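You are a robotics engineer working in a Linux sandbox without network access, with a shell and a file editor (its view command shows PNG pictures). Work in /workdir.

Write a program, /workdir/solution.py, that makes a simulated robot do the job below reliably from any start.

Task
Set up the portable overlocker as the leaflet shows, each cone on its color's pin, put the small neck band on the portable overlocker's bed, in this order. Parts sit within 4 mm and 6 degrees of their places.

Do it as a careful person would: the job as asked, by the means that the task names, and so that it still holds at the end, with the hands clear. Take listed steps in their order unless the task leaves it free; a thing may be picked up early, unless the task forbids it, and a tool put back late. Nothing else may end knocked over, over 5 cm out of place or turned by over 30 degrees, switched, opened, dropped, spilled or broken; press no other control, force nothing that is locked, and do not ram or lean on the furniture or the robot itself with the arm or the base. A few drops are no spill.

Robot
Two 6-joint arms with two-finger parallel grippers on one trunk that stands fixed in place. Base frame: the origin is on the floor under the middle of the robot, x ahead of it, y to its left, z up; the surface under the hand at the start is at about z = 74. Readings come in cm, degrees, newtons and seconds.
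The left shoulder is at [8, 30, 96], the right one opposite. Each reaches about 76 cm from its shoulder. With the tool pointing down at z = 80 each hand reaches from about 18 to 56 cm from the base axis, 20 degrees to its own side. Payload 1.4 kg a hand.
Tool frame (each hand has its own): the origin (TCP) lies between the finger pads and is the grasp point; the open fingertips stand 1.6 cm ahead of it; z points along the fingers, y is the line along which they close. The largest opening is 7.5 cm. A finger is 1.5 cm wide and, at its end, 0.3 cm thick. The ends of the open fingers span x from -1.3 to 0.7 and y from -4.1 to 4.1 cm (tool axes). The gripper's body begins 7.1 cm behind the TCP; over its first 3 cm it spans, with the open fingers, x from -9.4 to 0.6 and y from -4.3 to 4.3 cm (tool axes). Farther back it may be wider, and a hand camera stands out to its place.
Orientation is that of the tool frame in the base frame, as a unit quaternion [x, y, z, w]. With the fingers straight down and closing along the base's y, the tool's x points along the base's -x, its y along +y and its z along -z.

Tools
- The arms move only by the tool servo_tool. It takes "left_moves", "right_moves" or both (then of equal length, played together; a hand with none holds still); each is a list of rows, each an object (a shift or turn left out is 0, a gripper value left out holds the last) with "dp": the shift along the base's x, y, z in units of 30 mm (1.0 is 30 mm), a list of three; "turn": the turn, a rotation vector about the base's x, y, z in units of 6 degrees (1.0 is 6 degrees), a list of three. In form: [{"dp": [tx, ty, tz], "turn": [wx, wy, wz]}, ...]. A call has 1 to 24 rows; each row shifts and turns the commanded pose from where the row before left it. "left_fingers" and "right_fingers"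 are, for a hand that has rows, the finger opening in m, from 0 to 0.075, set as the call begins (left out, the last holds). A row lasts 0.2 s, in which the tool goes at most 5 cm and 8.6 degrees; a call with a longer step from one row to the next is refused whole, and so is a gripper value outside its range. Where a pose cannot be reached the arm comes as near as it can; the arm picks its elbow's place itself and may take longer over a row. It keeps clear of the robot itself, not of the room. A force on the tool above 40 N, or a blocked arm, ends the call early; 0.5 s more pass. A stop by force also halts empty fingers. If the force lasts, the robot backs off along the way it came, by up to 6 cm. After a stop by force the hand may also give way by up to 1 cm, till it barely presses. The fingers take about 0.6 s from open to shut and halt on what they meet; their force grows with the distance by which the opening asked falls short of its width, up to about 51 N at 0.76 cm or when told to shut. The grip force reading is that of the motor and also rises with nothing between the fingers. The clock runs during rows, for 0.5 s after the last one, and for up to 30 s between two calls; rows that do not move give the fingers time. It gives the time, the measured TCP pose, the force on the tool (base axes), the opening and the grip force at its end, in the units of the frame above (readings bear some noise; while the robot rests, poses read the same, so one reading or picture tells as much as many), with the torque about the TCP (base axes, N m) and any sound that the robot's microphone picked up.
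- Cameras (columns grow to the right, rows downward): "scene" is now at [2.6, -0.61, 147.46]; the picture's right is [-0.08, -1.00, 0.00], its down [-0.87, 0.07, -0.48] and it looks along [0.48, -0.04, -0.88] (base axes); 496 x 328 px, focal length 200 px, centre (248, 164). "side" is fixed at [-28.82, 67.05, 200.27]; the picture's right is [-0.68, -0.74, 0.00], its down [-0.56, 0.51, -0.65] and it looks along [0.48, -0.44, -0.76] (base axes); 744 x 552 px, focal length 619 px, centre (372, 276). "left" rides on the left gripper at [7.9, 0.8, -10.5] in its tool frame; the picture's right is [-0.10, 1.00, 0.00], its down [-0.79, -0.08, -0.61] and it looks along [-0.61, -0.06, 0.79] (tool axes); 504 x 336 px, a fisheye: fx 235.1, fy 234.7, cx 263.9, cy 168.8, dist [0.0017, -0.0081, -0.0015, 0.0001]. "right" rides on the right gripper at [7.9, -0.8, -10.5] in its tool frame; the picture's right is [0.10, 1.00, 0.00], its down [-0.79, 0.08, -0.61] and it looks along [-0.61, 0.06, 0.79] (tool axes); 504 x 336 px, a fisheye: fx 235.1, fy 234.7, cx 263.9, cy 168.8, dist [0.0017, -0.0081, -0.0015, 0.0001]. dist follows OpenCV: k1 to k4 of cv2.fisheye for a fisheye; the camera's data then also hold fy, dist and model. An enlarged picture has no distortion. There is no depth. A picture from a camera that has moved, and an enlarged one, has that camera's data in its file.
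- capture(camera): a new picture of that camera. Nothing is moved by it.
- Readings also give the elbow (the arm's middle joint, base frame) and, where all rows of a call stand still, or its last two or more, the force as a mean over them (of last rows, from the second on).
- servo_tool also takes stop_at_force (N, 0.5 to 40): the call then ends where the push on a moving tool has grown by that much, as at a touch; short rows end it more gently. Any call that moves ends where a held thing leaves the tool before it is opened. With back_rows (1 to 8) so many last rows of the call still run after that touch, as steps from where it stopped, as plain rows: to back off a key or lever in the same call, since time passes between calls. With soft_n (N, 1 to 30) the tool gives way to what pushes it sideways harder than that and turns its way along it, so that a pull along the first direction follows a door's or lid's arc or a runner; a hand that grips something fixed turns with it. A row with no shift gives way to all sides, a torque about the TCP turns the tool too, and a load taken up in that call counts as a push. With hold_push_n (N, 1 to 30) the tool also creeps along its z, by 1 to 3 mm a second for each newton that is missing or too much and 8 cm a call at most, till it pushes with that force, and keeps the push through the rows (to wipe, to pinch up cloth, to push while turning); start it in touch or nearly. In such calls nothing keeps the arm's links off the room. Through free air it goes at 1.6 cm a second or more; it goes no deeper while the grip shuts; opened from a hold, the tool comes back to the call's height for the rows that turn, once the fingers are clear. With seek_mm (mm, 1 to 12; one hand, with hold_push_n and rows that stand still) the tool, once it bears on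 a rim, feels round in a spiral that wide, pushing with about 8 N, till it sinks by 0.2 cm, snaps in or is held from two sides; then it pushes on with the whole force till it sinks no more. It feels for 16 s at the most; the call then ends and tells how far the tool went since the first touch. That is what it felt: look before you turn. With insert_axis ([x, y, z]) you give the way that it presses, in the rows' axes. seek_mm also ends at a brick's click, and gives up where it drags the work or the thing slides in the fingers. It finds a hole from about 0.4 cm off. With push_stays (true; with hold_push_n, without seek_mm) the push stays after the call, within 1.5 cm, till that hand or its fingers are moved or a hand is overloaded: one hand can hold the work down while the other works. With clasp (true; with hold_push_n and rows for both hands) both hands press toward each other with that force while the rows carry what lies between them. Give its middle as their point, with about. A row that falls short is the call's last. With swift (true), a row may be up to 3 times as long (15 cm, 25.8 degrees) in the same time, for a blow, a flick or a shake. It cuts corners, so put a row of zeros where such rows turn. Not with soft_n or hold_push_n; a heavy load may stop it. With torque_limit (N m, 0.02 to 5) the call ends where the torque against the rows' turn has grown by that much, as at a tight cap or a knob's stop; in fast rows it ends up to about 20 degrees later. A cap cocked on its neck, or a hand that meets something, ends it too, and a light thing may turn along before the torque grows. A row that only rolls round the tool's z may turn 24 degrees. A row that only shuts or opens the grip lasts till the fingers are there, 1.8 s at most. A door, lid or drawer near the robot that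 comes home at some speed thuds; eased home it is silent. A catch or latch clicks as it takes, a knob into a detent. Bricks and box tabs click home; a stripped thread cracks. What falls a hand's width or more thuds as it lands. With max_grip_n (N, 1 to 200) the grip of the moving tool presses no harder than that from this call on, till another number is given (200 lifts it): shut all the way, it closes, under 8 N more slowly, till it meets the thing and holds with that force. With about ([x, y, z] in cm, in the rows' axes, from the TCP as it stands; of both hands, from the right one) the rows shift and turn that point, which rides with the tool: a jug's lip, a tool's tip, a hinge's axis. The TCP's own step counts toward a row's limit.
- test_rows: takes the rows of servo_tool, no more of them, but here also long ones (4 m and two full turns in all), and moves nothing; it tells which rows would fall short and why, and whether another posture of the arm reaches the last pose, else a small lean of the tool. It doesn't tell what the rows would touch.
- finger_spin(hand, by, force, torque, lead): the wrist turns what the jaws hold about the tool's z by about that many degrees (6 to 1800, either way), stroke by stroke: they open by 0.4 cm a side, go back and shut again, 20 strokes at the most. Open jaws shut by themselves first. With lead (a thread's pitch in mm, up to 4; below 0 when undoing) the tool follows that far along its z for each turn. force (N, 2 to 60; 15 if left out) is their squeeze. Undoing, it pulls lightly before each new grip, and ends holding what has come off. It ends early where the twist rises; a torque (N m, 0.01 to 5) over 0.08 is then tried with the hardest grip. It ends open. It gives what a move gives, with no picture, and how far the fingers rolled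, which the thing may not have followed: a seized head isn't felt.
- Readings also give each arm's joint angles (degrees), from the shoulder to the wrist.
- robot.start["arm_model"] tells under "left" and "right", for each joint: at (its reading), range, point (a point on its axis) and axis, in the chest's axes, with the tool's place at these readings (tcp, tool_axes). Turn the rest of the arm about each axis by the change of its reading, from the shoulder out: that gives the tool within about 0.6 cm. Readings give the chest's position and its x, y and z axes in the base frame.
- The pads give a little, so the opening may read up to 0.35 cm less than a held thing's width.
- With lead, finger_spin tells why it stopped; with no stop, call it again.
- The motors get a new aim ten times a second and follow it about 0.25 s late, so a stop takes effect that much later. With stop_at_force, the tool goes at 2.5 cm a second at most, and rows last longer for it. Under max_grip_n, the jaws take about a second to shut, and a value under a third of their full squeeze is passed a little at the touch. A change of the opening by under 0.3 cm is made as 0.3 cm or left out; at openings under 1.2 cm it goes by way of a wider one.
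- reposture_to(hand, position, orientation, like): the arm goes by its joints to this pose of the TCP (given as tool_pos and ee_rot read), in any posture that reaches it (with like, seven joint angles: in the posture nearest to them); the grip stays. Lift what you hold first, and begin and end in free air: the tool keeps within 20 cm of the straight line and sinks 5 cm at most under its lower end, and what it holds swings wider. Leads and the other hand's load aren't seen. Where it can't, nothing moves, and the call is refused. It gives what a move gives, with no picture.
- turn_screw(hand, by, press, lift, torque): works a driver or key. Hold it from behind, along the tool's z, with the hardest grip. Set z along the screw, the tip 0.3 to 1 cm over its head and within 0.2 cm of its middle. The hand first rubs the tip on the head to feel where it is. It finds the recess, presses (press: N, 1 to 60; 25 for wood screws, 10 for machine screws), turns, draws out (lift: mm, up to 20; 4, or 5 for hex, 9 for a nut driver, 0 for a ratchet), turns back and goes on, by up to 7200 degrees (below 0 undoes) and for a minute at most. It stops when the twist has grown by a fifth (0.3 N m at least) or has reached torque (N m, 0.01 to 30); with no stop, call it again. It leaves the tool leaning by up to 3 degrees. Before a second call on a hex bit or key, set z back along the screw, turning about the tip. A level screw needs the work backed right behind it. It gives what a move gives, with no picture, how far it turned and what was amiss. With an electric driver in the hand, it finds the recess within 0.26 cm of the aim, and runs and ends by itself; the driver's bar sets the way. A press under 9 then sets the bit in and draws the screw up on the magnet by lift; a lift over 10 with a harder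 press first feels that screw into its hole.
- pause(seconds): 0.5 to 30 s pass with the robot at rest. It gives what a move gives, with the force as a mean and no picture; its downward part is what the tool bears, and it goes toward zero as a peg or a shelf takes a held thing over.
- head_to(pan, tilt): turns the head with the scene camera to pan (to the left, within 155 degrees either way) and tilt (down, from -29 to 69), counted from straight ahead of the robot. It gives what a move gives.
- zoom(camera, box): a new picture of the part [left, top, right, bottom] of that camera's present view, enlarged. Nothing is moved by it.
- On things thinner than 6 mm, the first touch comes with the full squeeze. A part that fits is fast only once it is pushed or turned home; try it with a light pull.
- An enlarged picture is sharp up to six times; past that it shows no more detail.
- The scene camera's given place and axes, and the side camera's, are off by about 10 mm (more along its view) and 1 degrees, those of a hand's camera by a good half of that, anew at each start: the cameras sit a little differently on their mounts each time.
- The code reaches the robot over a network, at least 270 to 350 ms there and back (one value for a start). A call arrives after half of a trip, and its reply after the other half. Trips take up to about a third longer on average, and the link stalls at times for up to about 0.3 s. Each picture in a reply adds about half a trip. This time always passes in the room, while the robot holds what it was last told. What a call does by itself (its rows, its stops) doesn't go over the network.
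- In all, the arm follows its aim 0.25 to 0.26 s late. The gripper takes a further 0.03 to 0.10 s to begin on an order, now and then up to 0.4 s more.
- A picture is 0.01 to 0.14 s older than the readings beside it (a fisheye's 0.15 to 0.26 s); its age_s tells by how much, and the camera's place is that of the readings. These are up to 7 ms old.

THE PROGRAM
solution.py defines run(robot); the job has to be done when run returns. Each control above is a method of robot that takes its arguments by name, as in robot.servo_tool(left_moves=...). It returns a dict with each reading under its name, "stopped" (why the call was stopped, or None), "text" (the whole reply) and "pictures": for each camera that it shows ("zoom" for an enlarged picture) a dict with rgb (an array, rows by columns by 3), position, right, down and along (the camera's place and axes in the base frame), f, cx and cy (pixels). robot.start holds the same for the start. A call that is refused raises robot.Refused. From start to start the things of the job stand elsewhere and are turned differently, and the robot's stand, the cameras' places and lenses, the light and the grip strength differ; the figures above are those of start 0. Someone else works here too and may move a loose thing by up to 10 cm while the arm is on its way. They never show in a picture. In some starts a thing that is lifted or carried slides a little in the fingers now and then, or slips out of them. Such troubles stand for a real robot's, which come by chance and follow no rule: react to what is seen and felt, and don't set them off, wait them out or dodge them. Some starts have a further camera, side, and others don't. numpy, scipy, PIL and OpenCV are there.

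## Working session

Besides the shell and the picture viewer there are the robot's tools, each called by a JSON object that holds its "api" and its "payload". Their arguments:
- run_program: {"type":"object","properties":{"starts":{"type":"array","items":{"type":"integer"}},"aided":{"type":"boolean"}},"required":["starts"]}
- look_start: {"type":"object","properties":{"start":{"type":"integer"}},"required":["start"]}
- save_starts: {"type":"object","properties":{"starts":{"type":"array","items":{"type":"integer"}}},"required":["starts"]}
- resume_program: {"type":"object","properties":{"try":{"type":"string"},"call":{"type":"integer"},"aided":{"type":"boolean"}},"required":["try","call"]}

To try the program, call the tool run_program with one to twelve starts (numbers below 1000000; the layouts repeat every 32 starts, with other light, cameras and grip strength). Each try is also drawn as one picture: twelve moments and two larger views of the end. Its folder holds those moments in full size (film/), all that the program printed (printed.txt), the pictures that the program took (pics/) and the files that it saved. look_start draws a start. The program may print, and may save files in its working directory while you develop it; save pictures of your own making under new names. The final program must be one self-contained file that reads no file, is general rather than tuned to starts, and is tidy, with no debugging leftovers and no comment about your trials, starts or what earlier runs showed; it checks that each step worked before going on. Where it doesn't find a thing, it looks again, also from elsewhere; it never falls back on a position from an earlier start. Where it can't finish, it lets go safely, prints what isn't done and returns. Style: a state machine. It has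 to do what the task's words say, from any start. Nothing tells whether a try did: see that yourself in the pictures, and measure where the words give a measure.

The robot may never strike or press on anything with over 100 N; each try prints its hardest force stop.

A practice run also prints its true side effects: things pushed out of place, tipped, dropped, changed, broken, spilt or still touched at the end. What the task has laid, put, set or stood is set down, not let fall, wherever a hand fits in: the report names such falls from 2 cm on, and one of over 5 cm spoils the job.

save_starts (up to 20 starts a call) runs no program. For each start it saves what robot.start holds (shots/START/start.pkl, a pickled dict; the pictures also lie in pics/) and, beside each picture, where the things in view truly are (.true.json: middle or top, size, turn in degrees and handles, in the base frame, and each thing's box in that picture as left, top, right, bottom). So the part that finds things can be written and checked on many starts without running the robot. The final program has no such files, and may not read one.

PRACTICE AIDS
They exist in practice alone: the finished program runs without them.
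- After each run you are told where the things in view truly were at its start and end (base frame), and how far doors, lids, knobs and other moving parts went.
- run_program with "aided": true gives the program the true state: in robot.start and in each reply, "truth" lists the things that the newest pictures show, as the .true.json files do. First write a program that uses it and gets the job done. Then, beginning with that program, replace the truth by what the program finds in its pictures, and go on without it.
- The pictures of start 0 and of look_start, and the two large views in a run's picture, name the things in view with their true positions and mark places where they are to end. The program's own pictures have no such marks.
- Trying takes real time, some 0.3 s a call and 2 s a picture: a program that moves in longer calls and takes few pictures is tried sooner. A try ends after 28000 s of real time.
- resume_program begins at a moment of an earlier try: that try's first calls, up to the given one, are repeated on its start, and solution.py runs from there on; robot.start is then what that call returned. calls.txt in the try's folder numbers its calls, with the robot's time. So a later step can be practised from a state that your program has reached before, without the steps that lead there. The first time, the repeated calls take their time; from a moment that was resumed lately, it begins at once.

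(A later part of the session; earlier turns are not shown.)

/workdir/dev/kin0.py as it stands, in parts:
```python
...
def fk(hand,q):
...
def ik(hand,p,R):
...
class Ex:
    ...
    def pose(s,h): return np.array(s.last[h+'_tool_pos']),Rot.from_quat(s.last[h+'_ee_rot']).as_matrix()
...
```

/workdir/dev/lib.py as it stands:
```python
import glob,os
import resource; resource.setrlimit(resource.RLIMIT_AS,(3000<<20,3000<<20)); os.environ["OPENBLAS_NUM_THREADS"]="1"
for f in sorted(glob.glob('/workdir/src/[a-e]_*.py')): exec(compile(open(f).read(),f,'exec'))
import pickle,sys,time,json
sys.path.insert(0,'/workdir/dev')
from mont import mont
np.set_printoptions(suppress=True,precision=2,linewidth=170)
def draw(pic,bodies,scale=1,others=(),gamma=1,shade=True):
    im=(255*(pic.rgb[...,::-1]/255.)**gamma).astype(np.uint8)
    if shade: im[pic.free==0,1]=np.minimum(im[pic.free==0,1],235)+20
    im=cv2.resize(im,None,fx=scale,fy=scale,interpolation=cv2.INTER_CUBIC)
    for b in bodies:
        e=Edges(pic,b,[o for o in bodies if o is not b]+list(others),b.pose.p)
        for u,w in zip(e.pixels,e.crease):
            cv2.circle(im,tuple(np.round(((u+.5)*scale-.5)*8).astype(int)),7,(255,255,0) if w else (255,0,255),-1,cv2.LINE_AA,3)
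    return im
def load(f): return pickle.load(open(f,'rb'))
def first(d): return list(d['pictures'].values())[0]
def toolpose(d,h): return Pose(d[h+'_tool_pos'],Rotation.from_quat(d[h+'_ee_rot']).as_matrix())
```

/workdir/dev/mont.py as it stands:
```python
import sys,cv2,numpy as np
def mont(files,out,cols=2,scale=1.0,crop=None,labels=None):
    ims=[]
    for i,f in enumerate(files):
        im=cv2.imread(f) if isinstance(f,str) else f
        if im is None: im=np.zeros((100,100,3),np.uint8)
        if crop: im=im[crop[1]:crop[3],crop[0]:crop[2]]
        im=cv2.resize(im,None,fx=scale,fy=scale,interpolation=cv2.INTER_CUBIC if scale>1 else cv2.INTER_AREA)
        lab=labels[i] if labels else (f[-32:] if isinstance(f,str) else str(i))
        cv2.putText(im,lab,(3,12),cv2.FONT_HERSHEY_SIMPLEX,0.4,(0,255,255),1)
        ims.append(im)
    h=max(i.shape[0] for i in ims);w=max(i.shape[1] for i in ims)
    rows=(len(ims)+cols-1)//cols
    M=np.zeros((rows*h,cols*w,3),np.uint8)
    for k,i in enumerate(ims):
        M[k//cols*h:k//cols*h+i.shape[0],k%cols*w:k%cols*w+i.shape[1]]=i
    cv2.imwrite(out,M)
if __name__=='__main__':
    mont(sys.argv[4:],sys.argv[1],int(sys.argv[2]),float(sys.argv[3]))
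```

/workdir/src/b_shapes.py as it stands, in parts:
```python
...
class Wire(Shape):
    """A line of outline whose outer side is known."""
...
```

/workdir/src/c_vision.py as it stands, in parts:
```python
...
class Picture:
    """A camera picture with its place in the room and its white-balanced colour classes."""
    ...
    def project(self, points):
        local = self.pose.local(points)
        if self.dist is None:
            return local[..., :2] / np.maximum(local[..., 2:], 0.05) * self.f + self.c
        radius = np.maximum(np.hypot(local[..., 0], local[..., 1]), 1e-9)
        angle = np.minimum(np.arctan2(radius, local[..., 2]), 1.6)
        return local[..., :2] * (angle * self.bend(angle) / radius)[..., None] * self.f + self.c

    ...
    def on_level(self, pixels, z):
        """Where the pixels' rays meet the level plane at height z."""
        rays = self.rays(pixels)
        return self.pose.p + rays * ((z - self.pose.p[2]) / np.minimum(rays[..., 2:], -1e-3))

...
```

View /workdir/tmp/m1.png

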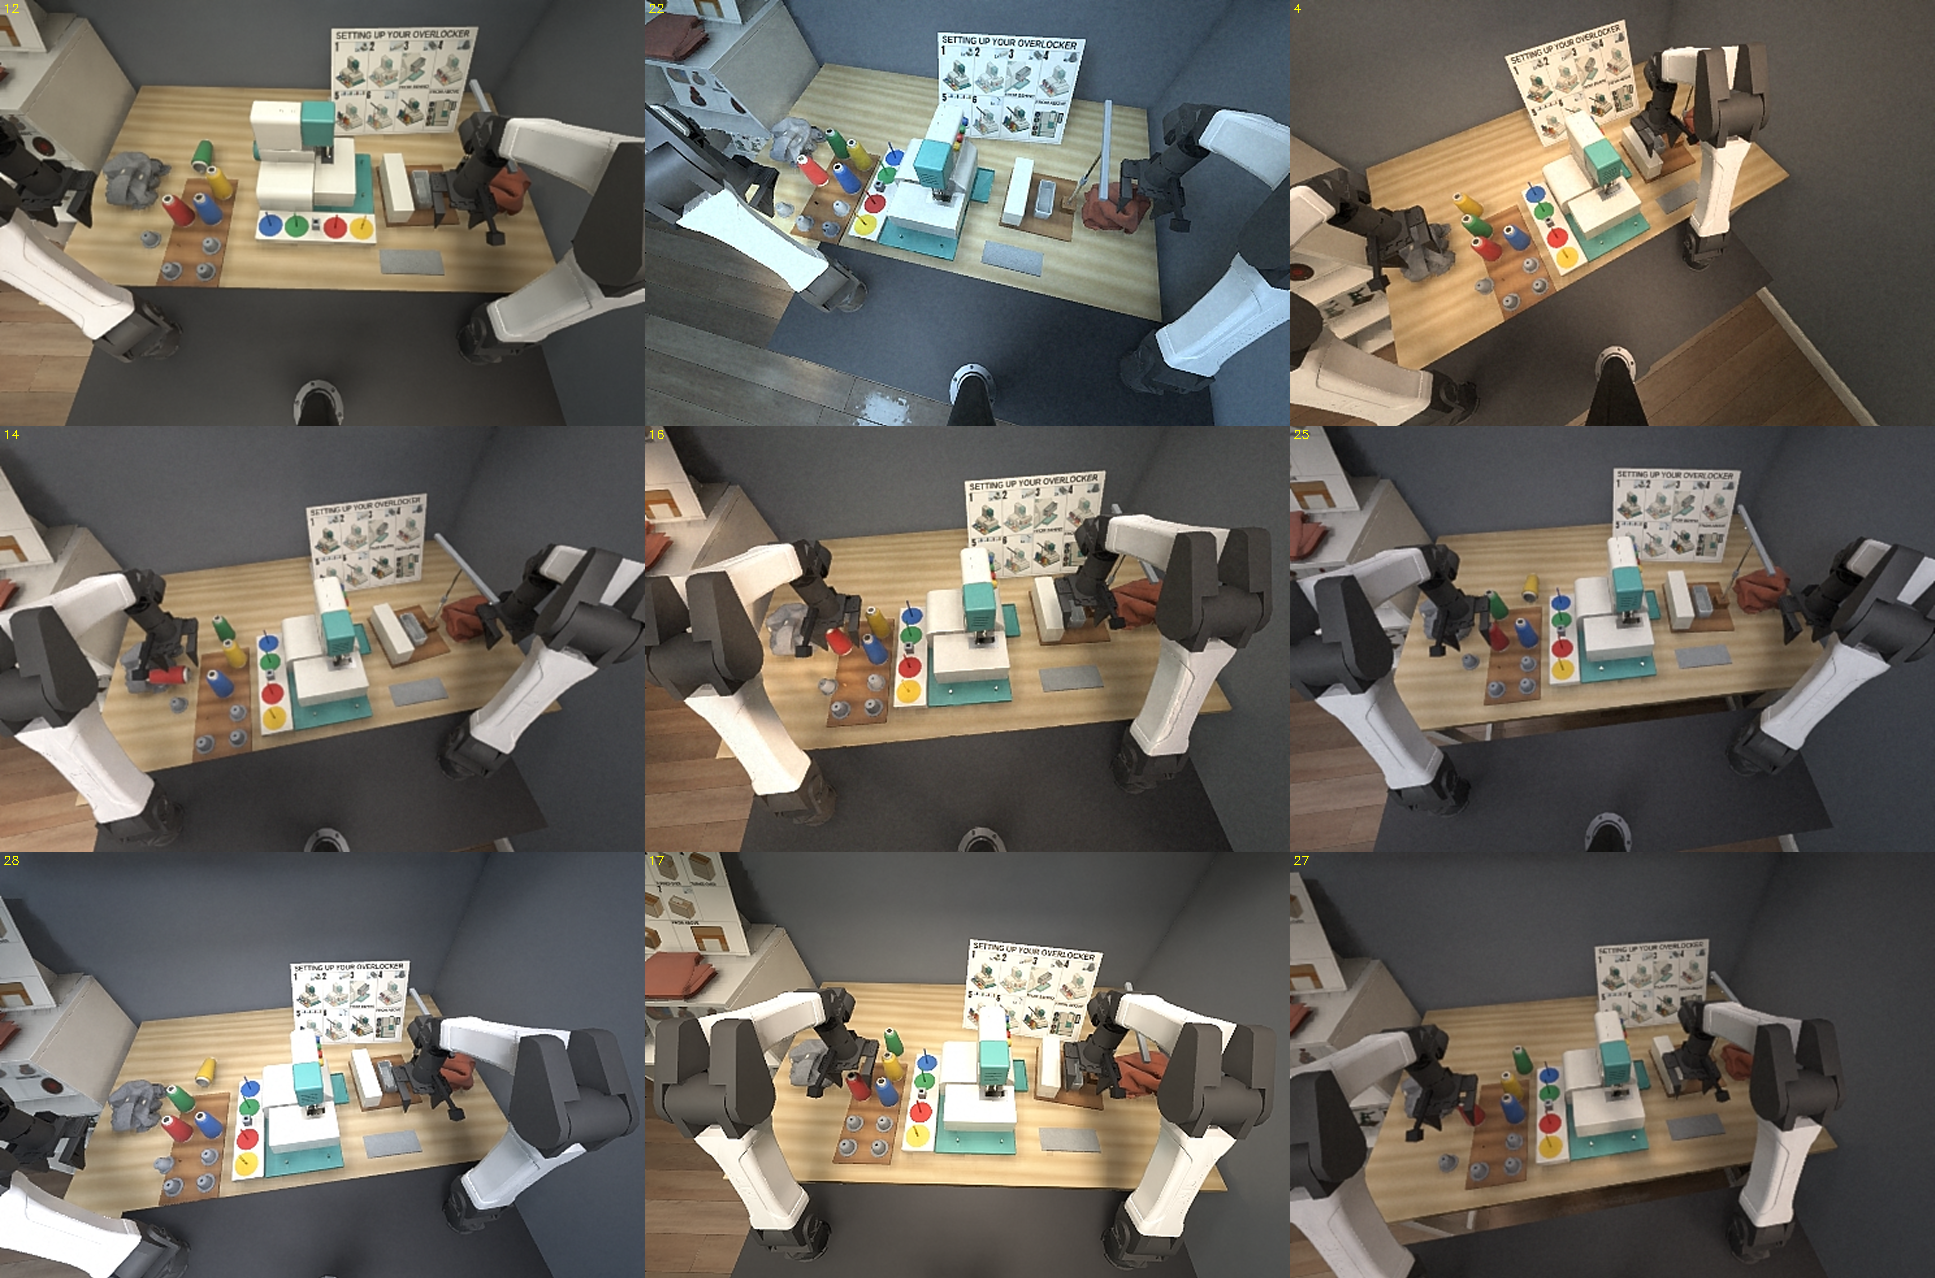

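```bash
cd /workdir && cat > tmp/t.py <<'E'
exec(open('/workdir/dev/lib.py').read())
L=load('runs/004_start0/log.pkl')
a=Picture(first(L[7]),[200]*3);b=Picture(first(L[19]),[200]*3)
print(b.on_level((np.array([[1905,562],[2130,700]])-[1091,0])/1.4,0), b.on_level((np.array([[1330,765],[1250,610]])-[1091,0])/1.4,0))
d=load('shots/4/start.pkl');p=Picture(d['pictures']['scene'],[200]*3); print(p.on_level((np.array([[1755,298],[1865,424]])-[1290,0])/1.3,0))
for st in range(32):
    d=load(f'shots/{st}/start.pkl'); T=json.load(open(glob.glob(f'shots/{st}/pics/*scene.true.json')[0]))
    print(st,np.round(d['left_tool_pos']),np.round(toolpose(d,'left').yaw+180)%360,np.round(d['right_tool_pos']),np.round(toolpose(d,'right').yaw+180)%360,d['head pan, tilt'],round(d['pictures']['scene']['f']))
print(T)
E
timeout 100 python tmp/t.py
```

```text
[[  2.3  -65.49   0.  ]
 [-54.26 -73.6    0.  ]] [[ 59.1   70.69   0.  ]
 [105.24  65.99   0.  ]]
[[-27.03 -81.44   0.  ]
 [-94.7  -84.85   0.  ]]
0 [40. 30. 89.] 0.0 [ 40. -30.  88.] 0.0 [-4.8, 61.4] 200
1 [40. 30. 88.] 0.0 [ 38. -41.  88.] 0.0 [-15.7, 64.2] 234
2 [40. 30. 89.] 0.0 [ 40. -30.  88.] 0.0 [-4.0, 59.8] 236
3 [40. 30. 89.] 0.0 [ 40. -30.  88.] 0.0 [-9.6, 53.1] 196
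4 [40. 30. 88.] 0.0 [ 38. -41.  88.] 0.0 [-30.9, 64.7] 189
5 [40. 30. 89.] 0.0 [ 23. -61.  88.] 0.0 [-20.1, 64.3] 205
6 [40. 30. 89.] 0.0 [ 40. -30.  88.] 0.0 [-10.3, 59.4] 211
7 [40. 30. 89.] 0.0 [ 40. -30.  88.] 0.0 [-2.7, 59.8] 190
8 [29. 57. 89.] 0.0 [ 40. -30.  88.] 0.0 [-1.3, 62.7] 195
9 [40. 30. 89.] 0.0 [ 40. -30.  88.] 0.0 [-5.5, 57.4] 200
10 [40. 30. 89.] 0.0 [ 31. -55.  89.] 0.0 [-5.0, 54.4] 233
11 [40. 30. 89.] 0.0 [ 40. -30.  88.] 0.0 [-8.0, 48.6] 197
12 [29. 57. 89.] 0.0 [ 31. -30.  88.] 0.0 [1.4, 62.6] 216
13 [40. 30. 89.] 0.0 [ 40. -30.  88.] 0.0 [-13.2, 62.9] 192
14 [40. 30. 89.] 0.0 [ 31. -55.  89.] 0.0 [-10.7, 57.5] 197
15 [30. 57. 89.] 0.0 [ 40. -30.  88.] 0.0 [-4.3, 62.9] 248
16 [40. 30. 89.] 0.0 [ 40. -30.  88.] 0.0 [-4.4, 59.2] 219
17 [40. 30. 89.] 0.0 [ 40. -30.  88.] 0.0 [0.8, 55.3] 205
18 [40. 30. 89.] 0.0 [ 31. -55.  89.] 0.0 [-10.1, 56.9] 249
19 [40. 30. 89.] 0.0 [ 40. -30.  88.] 0.0 [-2.7, 56.0] 234
20 [40. 30. 89.] 0.0 [ 40. -30.  88.] 0.0 [-4.0, 55.2] 242
21 [40. 30. 89.] 0.0 [ 40. -30.  88.] 0.0 [-5.2, 52.7] 212
22 [19. 63. 88.] 0.0 [ 40. -30.  88.] 0.0 [12.9, 62.9] 202
23 [40. 30. 89.] 0.0 [ 31. -55.  89.] 0.0 [-11.8, 54.1] 243
24 [40. 30. 89.] 0.0 [ 40. -30.  88.] 0.0 [-12.4, 62.5] 192
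25 [40. 30. 89.] 0.0 [ 31. -55.  89.] 0.0 [-7.1, 59.9] 210
26 [40. 30. 89.] 0.0 [ 40. -30.  88.] 0.0 [-1.6, 52.8] 200
27 [40. 30. 89.] 0.0 [ 40. -30.  88.] 0.0 [-8.8, 51.6] 212
28 [28. 58. 89.] 0.0 [ 31. -30.  88.] 0.0 [-7.9, 53.4] 188
29 [40. 30. 89.] 0.0 [ 40. -30.  88.] 0.0 [1.4, 65.1] 199
30 [40. 30. 89.] 0.0 [ 40. -30.  88.] 0.0 [-7.1, 57.9] 228
31 [40. 30. 89.] 0.0 [ 30. -56.  89.] 0.0 [-8.8, 60.4] 186
{'time_s': 0.0, 'things': [{'name': 'cone holder', 'centre': [32.6, 28.0, 76.5], 'size': [4.8, 4.6, 3.4], 'yaw': 90.0, 'tilt': 0, 'foot_top_z': [74.8, 78.2], 'box': [153, 192, 166, 204]}, {'name': 'thread cone', 'centre': [60.1, 19.0, 80.4], 'size': [5.7, 5.4, 11.3], 'yaw': -146.0, 'tilt': 0, 'foot_top_z': [74.8, 86.1], 'box': [173, 124, 189, 145]}, {'name': 'cone holder', 'centre': [32.6, 19.4, 76.5], 'size': [4.8, 4.6, 3.4], 'yaw': 90.0, 'tilt': 0, 'foot_top_z': [74.8, 78.2], 'box': [176, 189, 188, 201]}, {'name': 'thread cone', 'centre': [49.2, 30.3, 80.4], 'size': [5.7, 5.4, 11.3], 'yaw': 104.0, 'tilt': 0, 'foot_top_z': [74.8, 86.1], 'box': [143, 147, 163, 168]}, {'name': 'cone holder', 'centre': [39.6, 28.0, 76.5], 'size': [4.8, 4.6, 3.4], 'yaw': 90.0, 'tilt': 0, 'foot_top_z': [74.8, 78.2], 'box': [155, 176, 167, 188]}, {'name': 'thread cone', 'centre': [56.6, 28.1, 80.4], 'size': [5.7, 5.4, 11.3], 'yaw': 90.0, 'tilt': 0, 'foot_top_z': [74.8, 86.1], 'box': [153, 132, 169, 154]}, {'name': 'cone holder', 'centre': [39.6, 19.4, 76.5], 'size': [4.8, 4.6, 3.4], 'yaw': 90.0, 'tilt': 0, 'foot_top_z': [74.8, 78.2], 'box': [176, 174, 188, 185]}, {'name': 'thread cone', 'centre': [47.6, 19.1, 80.4], 'size': [5.7, 5.4, 11.3], 'yaw': 90.0, 'tilt': 0, 'foot_top_z': [74.8, 86.1], 'box': [171, 147, 189, 168]}, {'name': 'thread tree', 'centre': [56.4, -47.2, 89.0], 'size': [26.4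, 1.5, 28.4], 'yaw': -5.0, 'tilt': 1, 'foot_top_z': [74.8, 103.2], 'box': [320, 63, 358, 130]}, {'name': 'bed extension', 'centre': [58.7, -32.6, 78.4], 'size': [5.5, 19.2, 7.3], 'yaw': -95.0, 'tilt': 0, 'foot_top_z': [74.8, 82.1], 'box': [281, 108, 302, 148]}, {'name': 'trim catcher', 'centre': [56.9, -40.5, 76.8], 'size': [11.0, 4.5, 4.0], 'yaw': -5.0, 'tilt': 0, 'foot_top_z': [74.8, 78.8], 'box': [299, 120, 315, 142]}, {'name': 'small neck band', 'centre': [36.5, -34.3, 74.2], 'corners': [[33.3, -25.7, 74.1], [33.0, -42.2, 74.1], [39.9, -42.2, 74.2], [39.9, -25.7, 74.1]], 'top_z': 74.3, 'own_corners': [[33.0, -42.2, 74.1], [39.6, -42.3, 74.1], [39.9, -42.2, 74.2], [33.3, -42.2, 74.3]], 'lies_open': 0.55, 'box': [284, 163, 325, 181]}, {'name': "portable overlocker's bed", 'top': [36.7, -8.3, 83.5], 'size': [11.2, 20.0], 'yaw': 0.0}, {'name': 'cone board', 'centre': [45.1, 23.6, 75.1], 'size': [15.5, 33.0, 2.2], 'yaw': -90.0, 'tilt': 0, 'foot_top_z': [74.0, 76.2], 'box': [150, 138, 191, 210]}, {'name': 'grey cardigan', 'centre': [59.5, 45.9, 76.8], 'corners': [[52.0, 39.2, 74.5], [65.9, 37.4, 74.3], [66.3, 49.1, 74.8], [50.9, 49.7, 77.6]], 'top_z': 83.2, 'own_corners': [[60.3, 53.3, 74.3], [66.5, 38.0, 74.3], [59.4, 40.4, 74.5], [53.8, 46.1, 74.2]], 'lies_open': 0.16, 'neck': [65.3, 48.6, 74.2], 'box': [103, 135, 142, 165]}, {'name': 'orange shorts', 'centre': [57.5, -59.5, 78.2], 'corners': [[50.8, -52.9, 74.5], [50.8, -65.5, 76.4], [64.6, -66.0, 74.2], [64.9, -54.2, 75.7]], 'top_z': 87.6, 'own_corners': [[52.7, -56.7, 74.1], [56.1, -65.1, 74.1], [61.3, -61.9, 74.4], [61.2, -57.0, 74.1]], 'lies_open': 0.19, 'neck': [64.9, -57.5, 74.2], 'box': [324, 109, 364, 142]}]}
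```

```bash
cd /workdir
cat > src/e_arm.py <<'E'


# --------------------------------------------------------------------------- the arms' build

# Joints: azimuth, shoulder, elbow, wrist pitch, wrist yaw, roll.
JOINT_LOW = np.array([-125, -85, 14, -88, -84, -118.0])
JOINT_HIGH = np.array([125, 112, 170, 88, 84, 118.0])
UPPER_ARM, FOREARM, FOREARM_OFFSET, WRIST_LINK = 26.4, 24.5, 6.0, 7.43
WRIST_TO_TCP = np.array([4.4, 0, 16.6])
POINTING_DOWN = np.diag([-1.0, 1, -1])
MAX_OPENING, FINGER_TIP = 7.5, 1.6


def about(axis, angles):
    """Rotation matrices about a coordinate axis (0, 1 or 2), one for each angle."""
    angles = np.radians(np.asarray(angles, float))
    a, b = (axis + 1) % 3, (axis + 2) % 3
    result = np.zeros(angles.shape + (3, 3))
    result[..., axis, axis] = 1
    result[..., a, a] = result[..., b, b] = np.cos(angles)
    result[..., b, a], result[..., a, b] = np.sin(angles), -np.sin(angles)
    return result


def aimed(yaw, tilt):
    """The tool's axes when its fingers lean from straight down by tilt, toward the heading yaw."""
    return about(2, yaw) @ about(1, -tilt) @ POINTING_DOWN


def arm_base(side):
    return np.array([6.0, 30.0 * side, 96.0])


class Posture:
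    """Where the links of an arm are, for each row of joint angles."""

    def __init__(self, side, joints):
        self.side, self.joints = side, np.atleast_2d(joints)
        azimuth, shoulder, elbow, pitch, yaw, roll = self.joints.T
        plane = about(2, azimuth)
        self.outward, self.hinge = plane[:, :, 0], plane[:, :, 1]
        self.shoulder = arm_base(side) + 2 * self.outward
        self.elbow = self.shoulder + UPPER_ARM * self.leaning(shoulder)
        self.forearm = self.elbow + FOREARM_OFFSET * self.leaning(shoulder + elbow - 90)
        self.pitch = self.forearm + FOREARM * self.leaning(shoulder + elbow)
        self.wrist = self.pitch + WRIST_LINK * self.leaning(shoulder + elbow + pitch)
        pitched = plane @ about(1, shoulder + elbow + pitch - 180) @ POINTING_DOWN
        self.yaw_axis = pitched[:, :, 0]
        self.R = pitched @ about(0, yaw) @ about(2, roll)
        self.p = self.wrist + self.R @ WRIST_TO_TCP

    def leaning(self, angles):
        return np.sin(np.radians(angles))[:, None] * self.outward + np.cos(np.radians(angles))[:, None] * Z

    def turning(self, axes, centres):
        """The tool's twist per degree about these axes."""
        axes = np.broadcast_to(axes, self.p.shape)
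        return np.c_[np.radians(np.cross(axes, self.p - centres)), axes]

    def error_modes(self):
        """Twists by which the true tool may differ from its reading, each at its usual size."""
        base, zero = arm_base(self.side), np.zeros_like(self.p)
        azimuth = np.radians(self.joints[:, :1])
        swivel, nod = self.turning(Z, base), self.turning(self.hinge, self.pitch)
        overhang = ((self.p - self.pitch) * self.outward).sum(1, keepdims=True) / 15
        modes = [0.3 * swivel, 0.15 * swivel * np.sin(azimuth), 0.15 * swivel * np.cos(azimuth),
                 0.35 * self.turning(self.hinge, self.shoulder), 0.4 * self.turning(self.hinge, self.elbow),
                 2.1 * nod, 0.35 * nod * overhang,
                 1.4 * self.turning(self.yaw_axis, self.wrist), 2.3 * self.turning(self.R[:, :, 2], self.wrist),
                 0.15 * np.c_[zero, self.hinge * self.joints[:, 1:2] / 45]]
        for k, axis in enumerate(np.eye(3)):
            modes += [0.25 * np.c_[self.R[:, :, k], zero], 0.35 * np.c_[zero, self.R[:, :, k]],
                      0.9 * np.c_[zero + axis, zero], 0.5 * self.turning(axis, base), 0.35 * np.c_[zero, zero + axis]]
        modes += [size * np.tile(row, (len(zero), 1)) for size, row in zip(LOCAL_ERROR, np.eye(6))]
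        return np.stack(modes, -1)

    def link_balls(self):
        """Centres of the balls that stand for the links; LINK_RADII has their sizes."""
        return np.stack([a + share * (b - a) for a, b, shares in (
            (self.shoulder, self.elbow, (0.3, 0.53, 0.76, 1)), (self.forearm, self.pitch, (0, 0.2, 0.4, 0.6, 0.8, 1)),
            (self.pitch, self.wrist, (0.5, 1))) for share in shares], 1)


LINK_RADII = np.array([4.5, 4.5, 5.5, 6, 6, 4.5, 4, 4, 4, 5, 5, 4.6])
LOCAL_ERROR = np.array([0.1, 0.1, 0.1, 0.16, 0.16, 0.16])  # the last six modes, which hold only near one posture


def joints_for(side, p, R):
    """Joint angles for each tool pose, and by how many degrees they keep within their ranges."""
    p, R = np.reshape(p, (-1, 3)), np.reshape(R, (-1, 3, 3))
    wrist = p - R @ WRIST_TO_TCP - arm_base(side)
    azimuth, radius = np.degrees(np.arctan2(wrist[:, 1], wrist[:, 0])), np.hypot(wrist[:, 0], wrist[:, 1])
    local = about(2, -azimuth) @ R
    lean = (np.degrees(np.arctan2(local[:, 0, 2], local[:, 2, 2])) + 60) % 360 - 60
    rest = POINTING_DOWN @ about(1, 180 - lean) @ local
    yaw = np.degrees(np.arctan2(-rest[:, 1, 2], rest[:, 2, 2]))
    roll = np.degrees(np.arctan2(-rest[:, 0, 1], rest[:, 0, 0]))
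    out, up = radius - 2 - WRIST_LINK * np.sin(np.radians(lean)), wrist[:, 2] - WRIST_LINK * np.cos(np.radians(lean))
    lower = np.hypot(FOREARM, FOREARM_OFFSET)
    cosine = (out ** 2 + up ** 2 - UPPER_ARM ** 2 - lower ** 2) / (2 * UPPER_ARM * lower)
    bend = np.arccos(np.clip(cosine, -1, 1))
    shoulder = np.degrees(np.arctan2(out, up) - np.arctan2(lower * np.sin(bend), UPPER_ARM + lower * np.cos(bend)))
    elbow = np.degrees(bend + np.arctan2(FOREARM_OFFSET, FOREARM))
    joints = np.c_[azimuth, shoulder, elbow, lean - shoulder - elbow, yaw, roll]
    room = np.minimum(joints - JOINT_LOW, JOINT_HIGH - joints)
    room[:, 2] = np.minimum(room[:, 2], 400 * (1 - cosine) - 6)
    return joints, np.minimum(room.min(1), 2 * (radius - 10))


def finger_section(z):
    """A finger's thickness and the x of its slanted edge, at this z of the tool frame."""
    levels = [-7, -5.8, -4.5, -1.3, FINGER_TIP]
    return np.interp(z, levels, [2.8, 2.7, 2.15, 0.81, 0.29]), np.interp(z, levels, [-8.8, -8.4, -6.3, -3.1, -0.45])


@lru_cache(maxsize=None)
def hand_balls(side, opening):
    """Rows of x, y, z and radius of the balls that stand for the gripper and its camera."""
    balls = []
    for z in (1.43, 0.9, 0.2, -0.6, -1.5, -2.5, -3.6, -4.8, -6.2):
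        thickness, edge = finger_section(z)
        radius = thickness / 2
        count = int(np.ceil((0.6 - edge - thickness) / max(0.55, 0.9 * thickness))) + 1
        balls += [(x, sign * (opening / 2 + radius), z, radius)
                  for x in np.linspace(edge + radius, 0.6 - radius, count) for sign in (1, -1)]
    balls += [(x, y, -8.5, 1.7) for x in (-8, -5.6, -3.2, -0.8) for y in (-3, -1, 1, 3)]
    balls += [(-4.4, 0, -11.6, 3.6), (-4.4, 0, -14.2, 3.6), (-8.2, 0, -11.3, 2.4), (8.5, 0.8 * side, -11.3, 2.3)]
    balls += [(x, 0.09 * x * side, -9.5 - 0.2 * x, 1.0) for x in (0.5, 2, 3.5, 5)]
    return np.array(balls)


def hand_hulls(opening):
    """Corners of the convex pieces of the gripper, as it hides things from a camera."""
    hulls = [[(x, y, z) for x in (-9.4, 0.6) for y in (-4.5, 4.5) for z in (-6.3, -10)],
             [(x, y, z) for x in (-9.5, -1.2) for y in (-3.2, 3.2) for z in (-9, -17)]]
    for sign in (1, -1):
        for levels in ((FINGER_TIP, -1.3), (-1.3, -4.5), (-4.5, -5.8), (-5.8, -8.5)):
            hulls.append([(x, sign * (opening / 2 + y), z) for z in levels for thickness, edge in [finger_section(z)]
                          for x in (edge, 0.6) for y in (0, thickness)])
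    return [np.array(h) for h in hulls]


def finger_edges(opening):
    """The fingers' outline as their own camera sees it."""
    shapes = []
    for sign in (1, -1):
        def line(corners, outward, weight=1.0):
            return Wire([(x, sign * (opening / 2 + y), z) for x, y, z in corners], outward, 'dark', weight)
        shapes += [line([(0.6, 0.3, 1.45), (0.6, 0.81, -1.3), (0.6, 2.15, -4.5)], sign * Y),
                   line([(-0.76, 0, 1.2), (-1.88, 0.02, 0), (-3.3, 0.12, -1.5), (-4.63, 0.2, -3)], -sign * Y),
                   line([(0.6, 0.1, FINGER_TIP), (0.6, 0.2, FINGER_TIP)], Z, 4.0)]
    return shapes
E
sed -i '1i from functools import lru_cache\n' src/a_math.py
cat > tmp/t.py <<'E'
exec(open('/workdir/dev/lib.py').read())
import kin0
rng=np.random.default_rng(0)
for s,h in((1,'left'),(-1,'right')):
    q=rng.uniform(JOINT_LOW+20,JOINT_HIGH-20,(2000,6)); P=Posture(s,q); q2,room=joints_for(s,P.p,P.R)
    ok=room>0; print(ok.mean(),np.median(abs(q2-q)[ok].max(1)),(abs(q2-q)[ok].max(1)<1e-6).mean())
    i=np.flatnonzero(ok)[0]; k=kin0.ik(h,P.p[i],P.R[i]); print(q[i],k,kin0.fk(h,k)[0]-P.p[i])
print(len(hand_balls(1,5.)),P.error_modes().shape)
L=load('runs/004_start0/log.pkl'); ims=[]
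for i in(19,33,34,41,42,53,54,62):
    d=L[i]; p=Picture(first(d),[200]*3); im=(255*(p.rgb[...,::-1]/255.)**.5).astype(np.uint8)
    T=toolpose(d,'left'); q,_=joints_for(1,T.p,T.R); B=hand_balls(1,d['left_opening'])
    C=np.vstack([T(B[:,:3]),Posture(1,q).link_balls()[0]]); r=np.r_[B[:,3],LINK_RADII]
    for c,a in zip(C,r):
        z=p.pose.local(c)[2]; cv2.circle(im,tuple(p.project(c).round().astype(int)),int(a*p.f[0]/z),(0,255,0),1)
    ims.append(cv2.resize(im,(600,int(600*im.shape[0]/im.shape[1]))))
mont(ims,'tmp/m1.png',3)
E
timeout 100 python tmp/t.py
```

```text
0.796 2.842170943040401e-14 0.9886934673366834
[ 22.39  49.53  97.06  59.17  40.43 -97.46] [-22.39  49.53  97.06  59.17  49.57  97.46] [ 0.  0. -0.]
0.804 2.842170943040401e-14 0.9894278606965174
[-1.95 21.26 72.63 23.17  4.03 57.96] [-1.95 21.26 72.63 23.17 94.03 57.96] [0. 0. 0.]
102 (2000, 6, 31)
```

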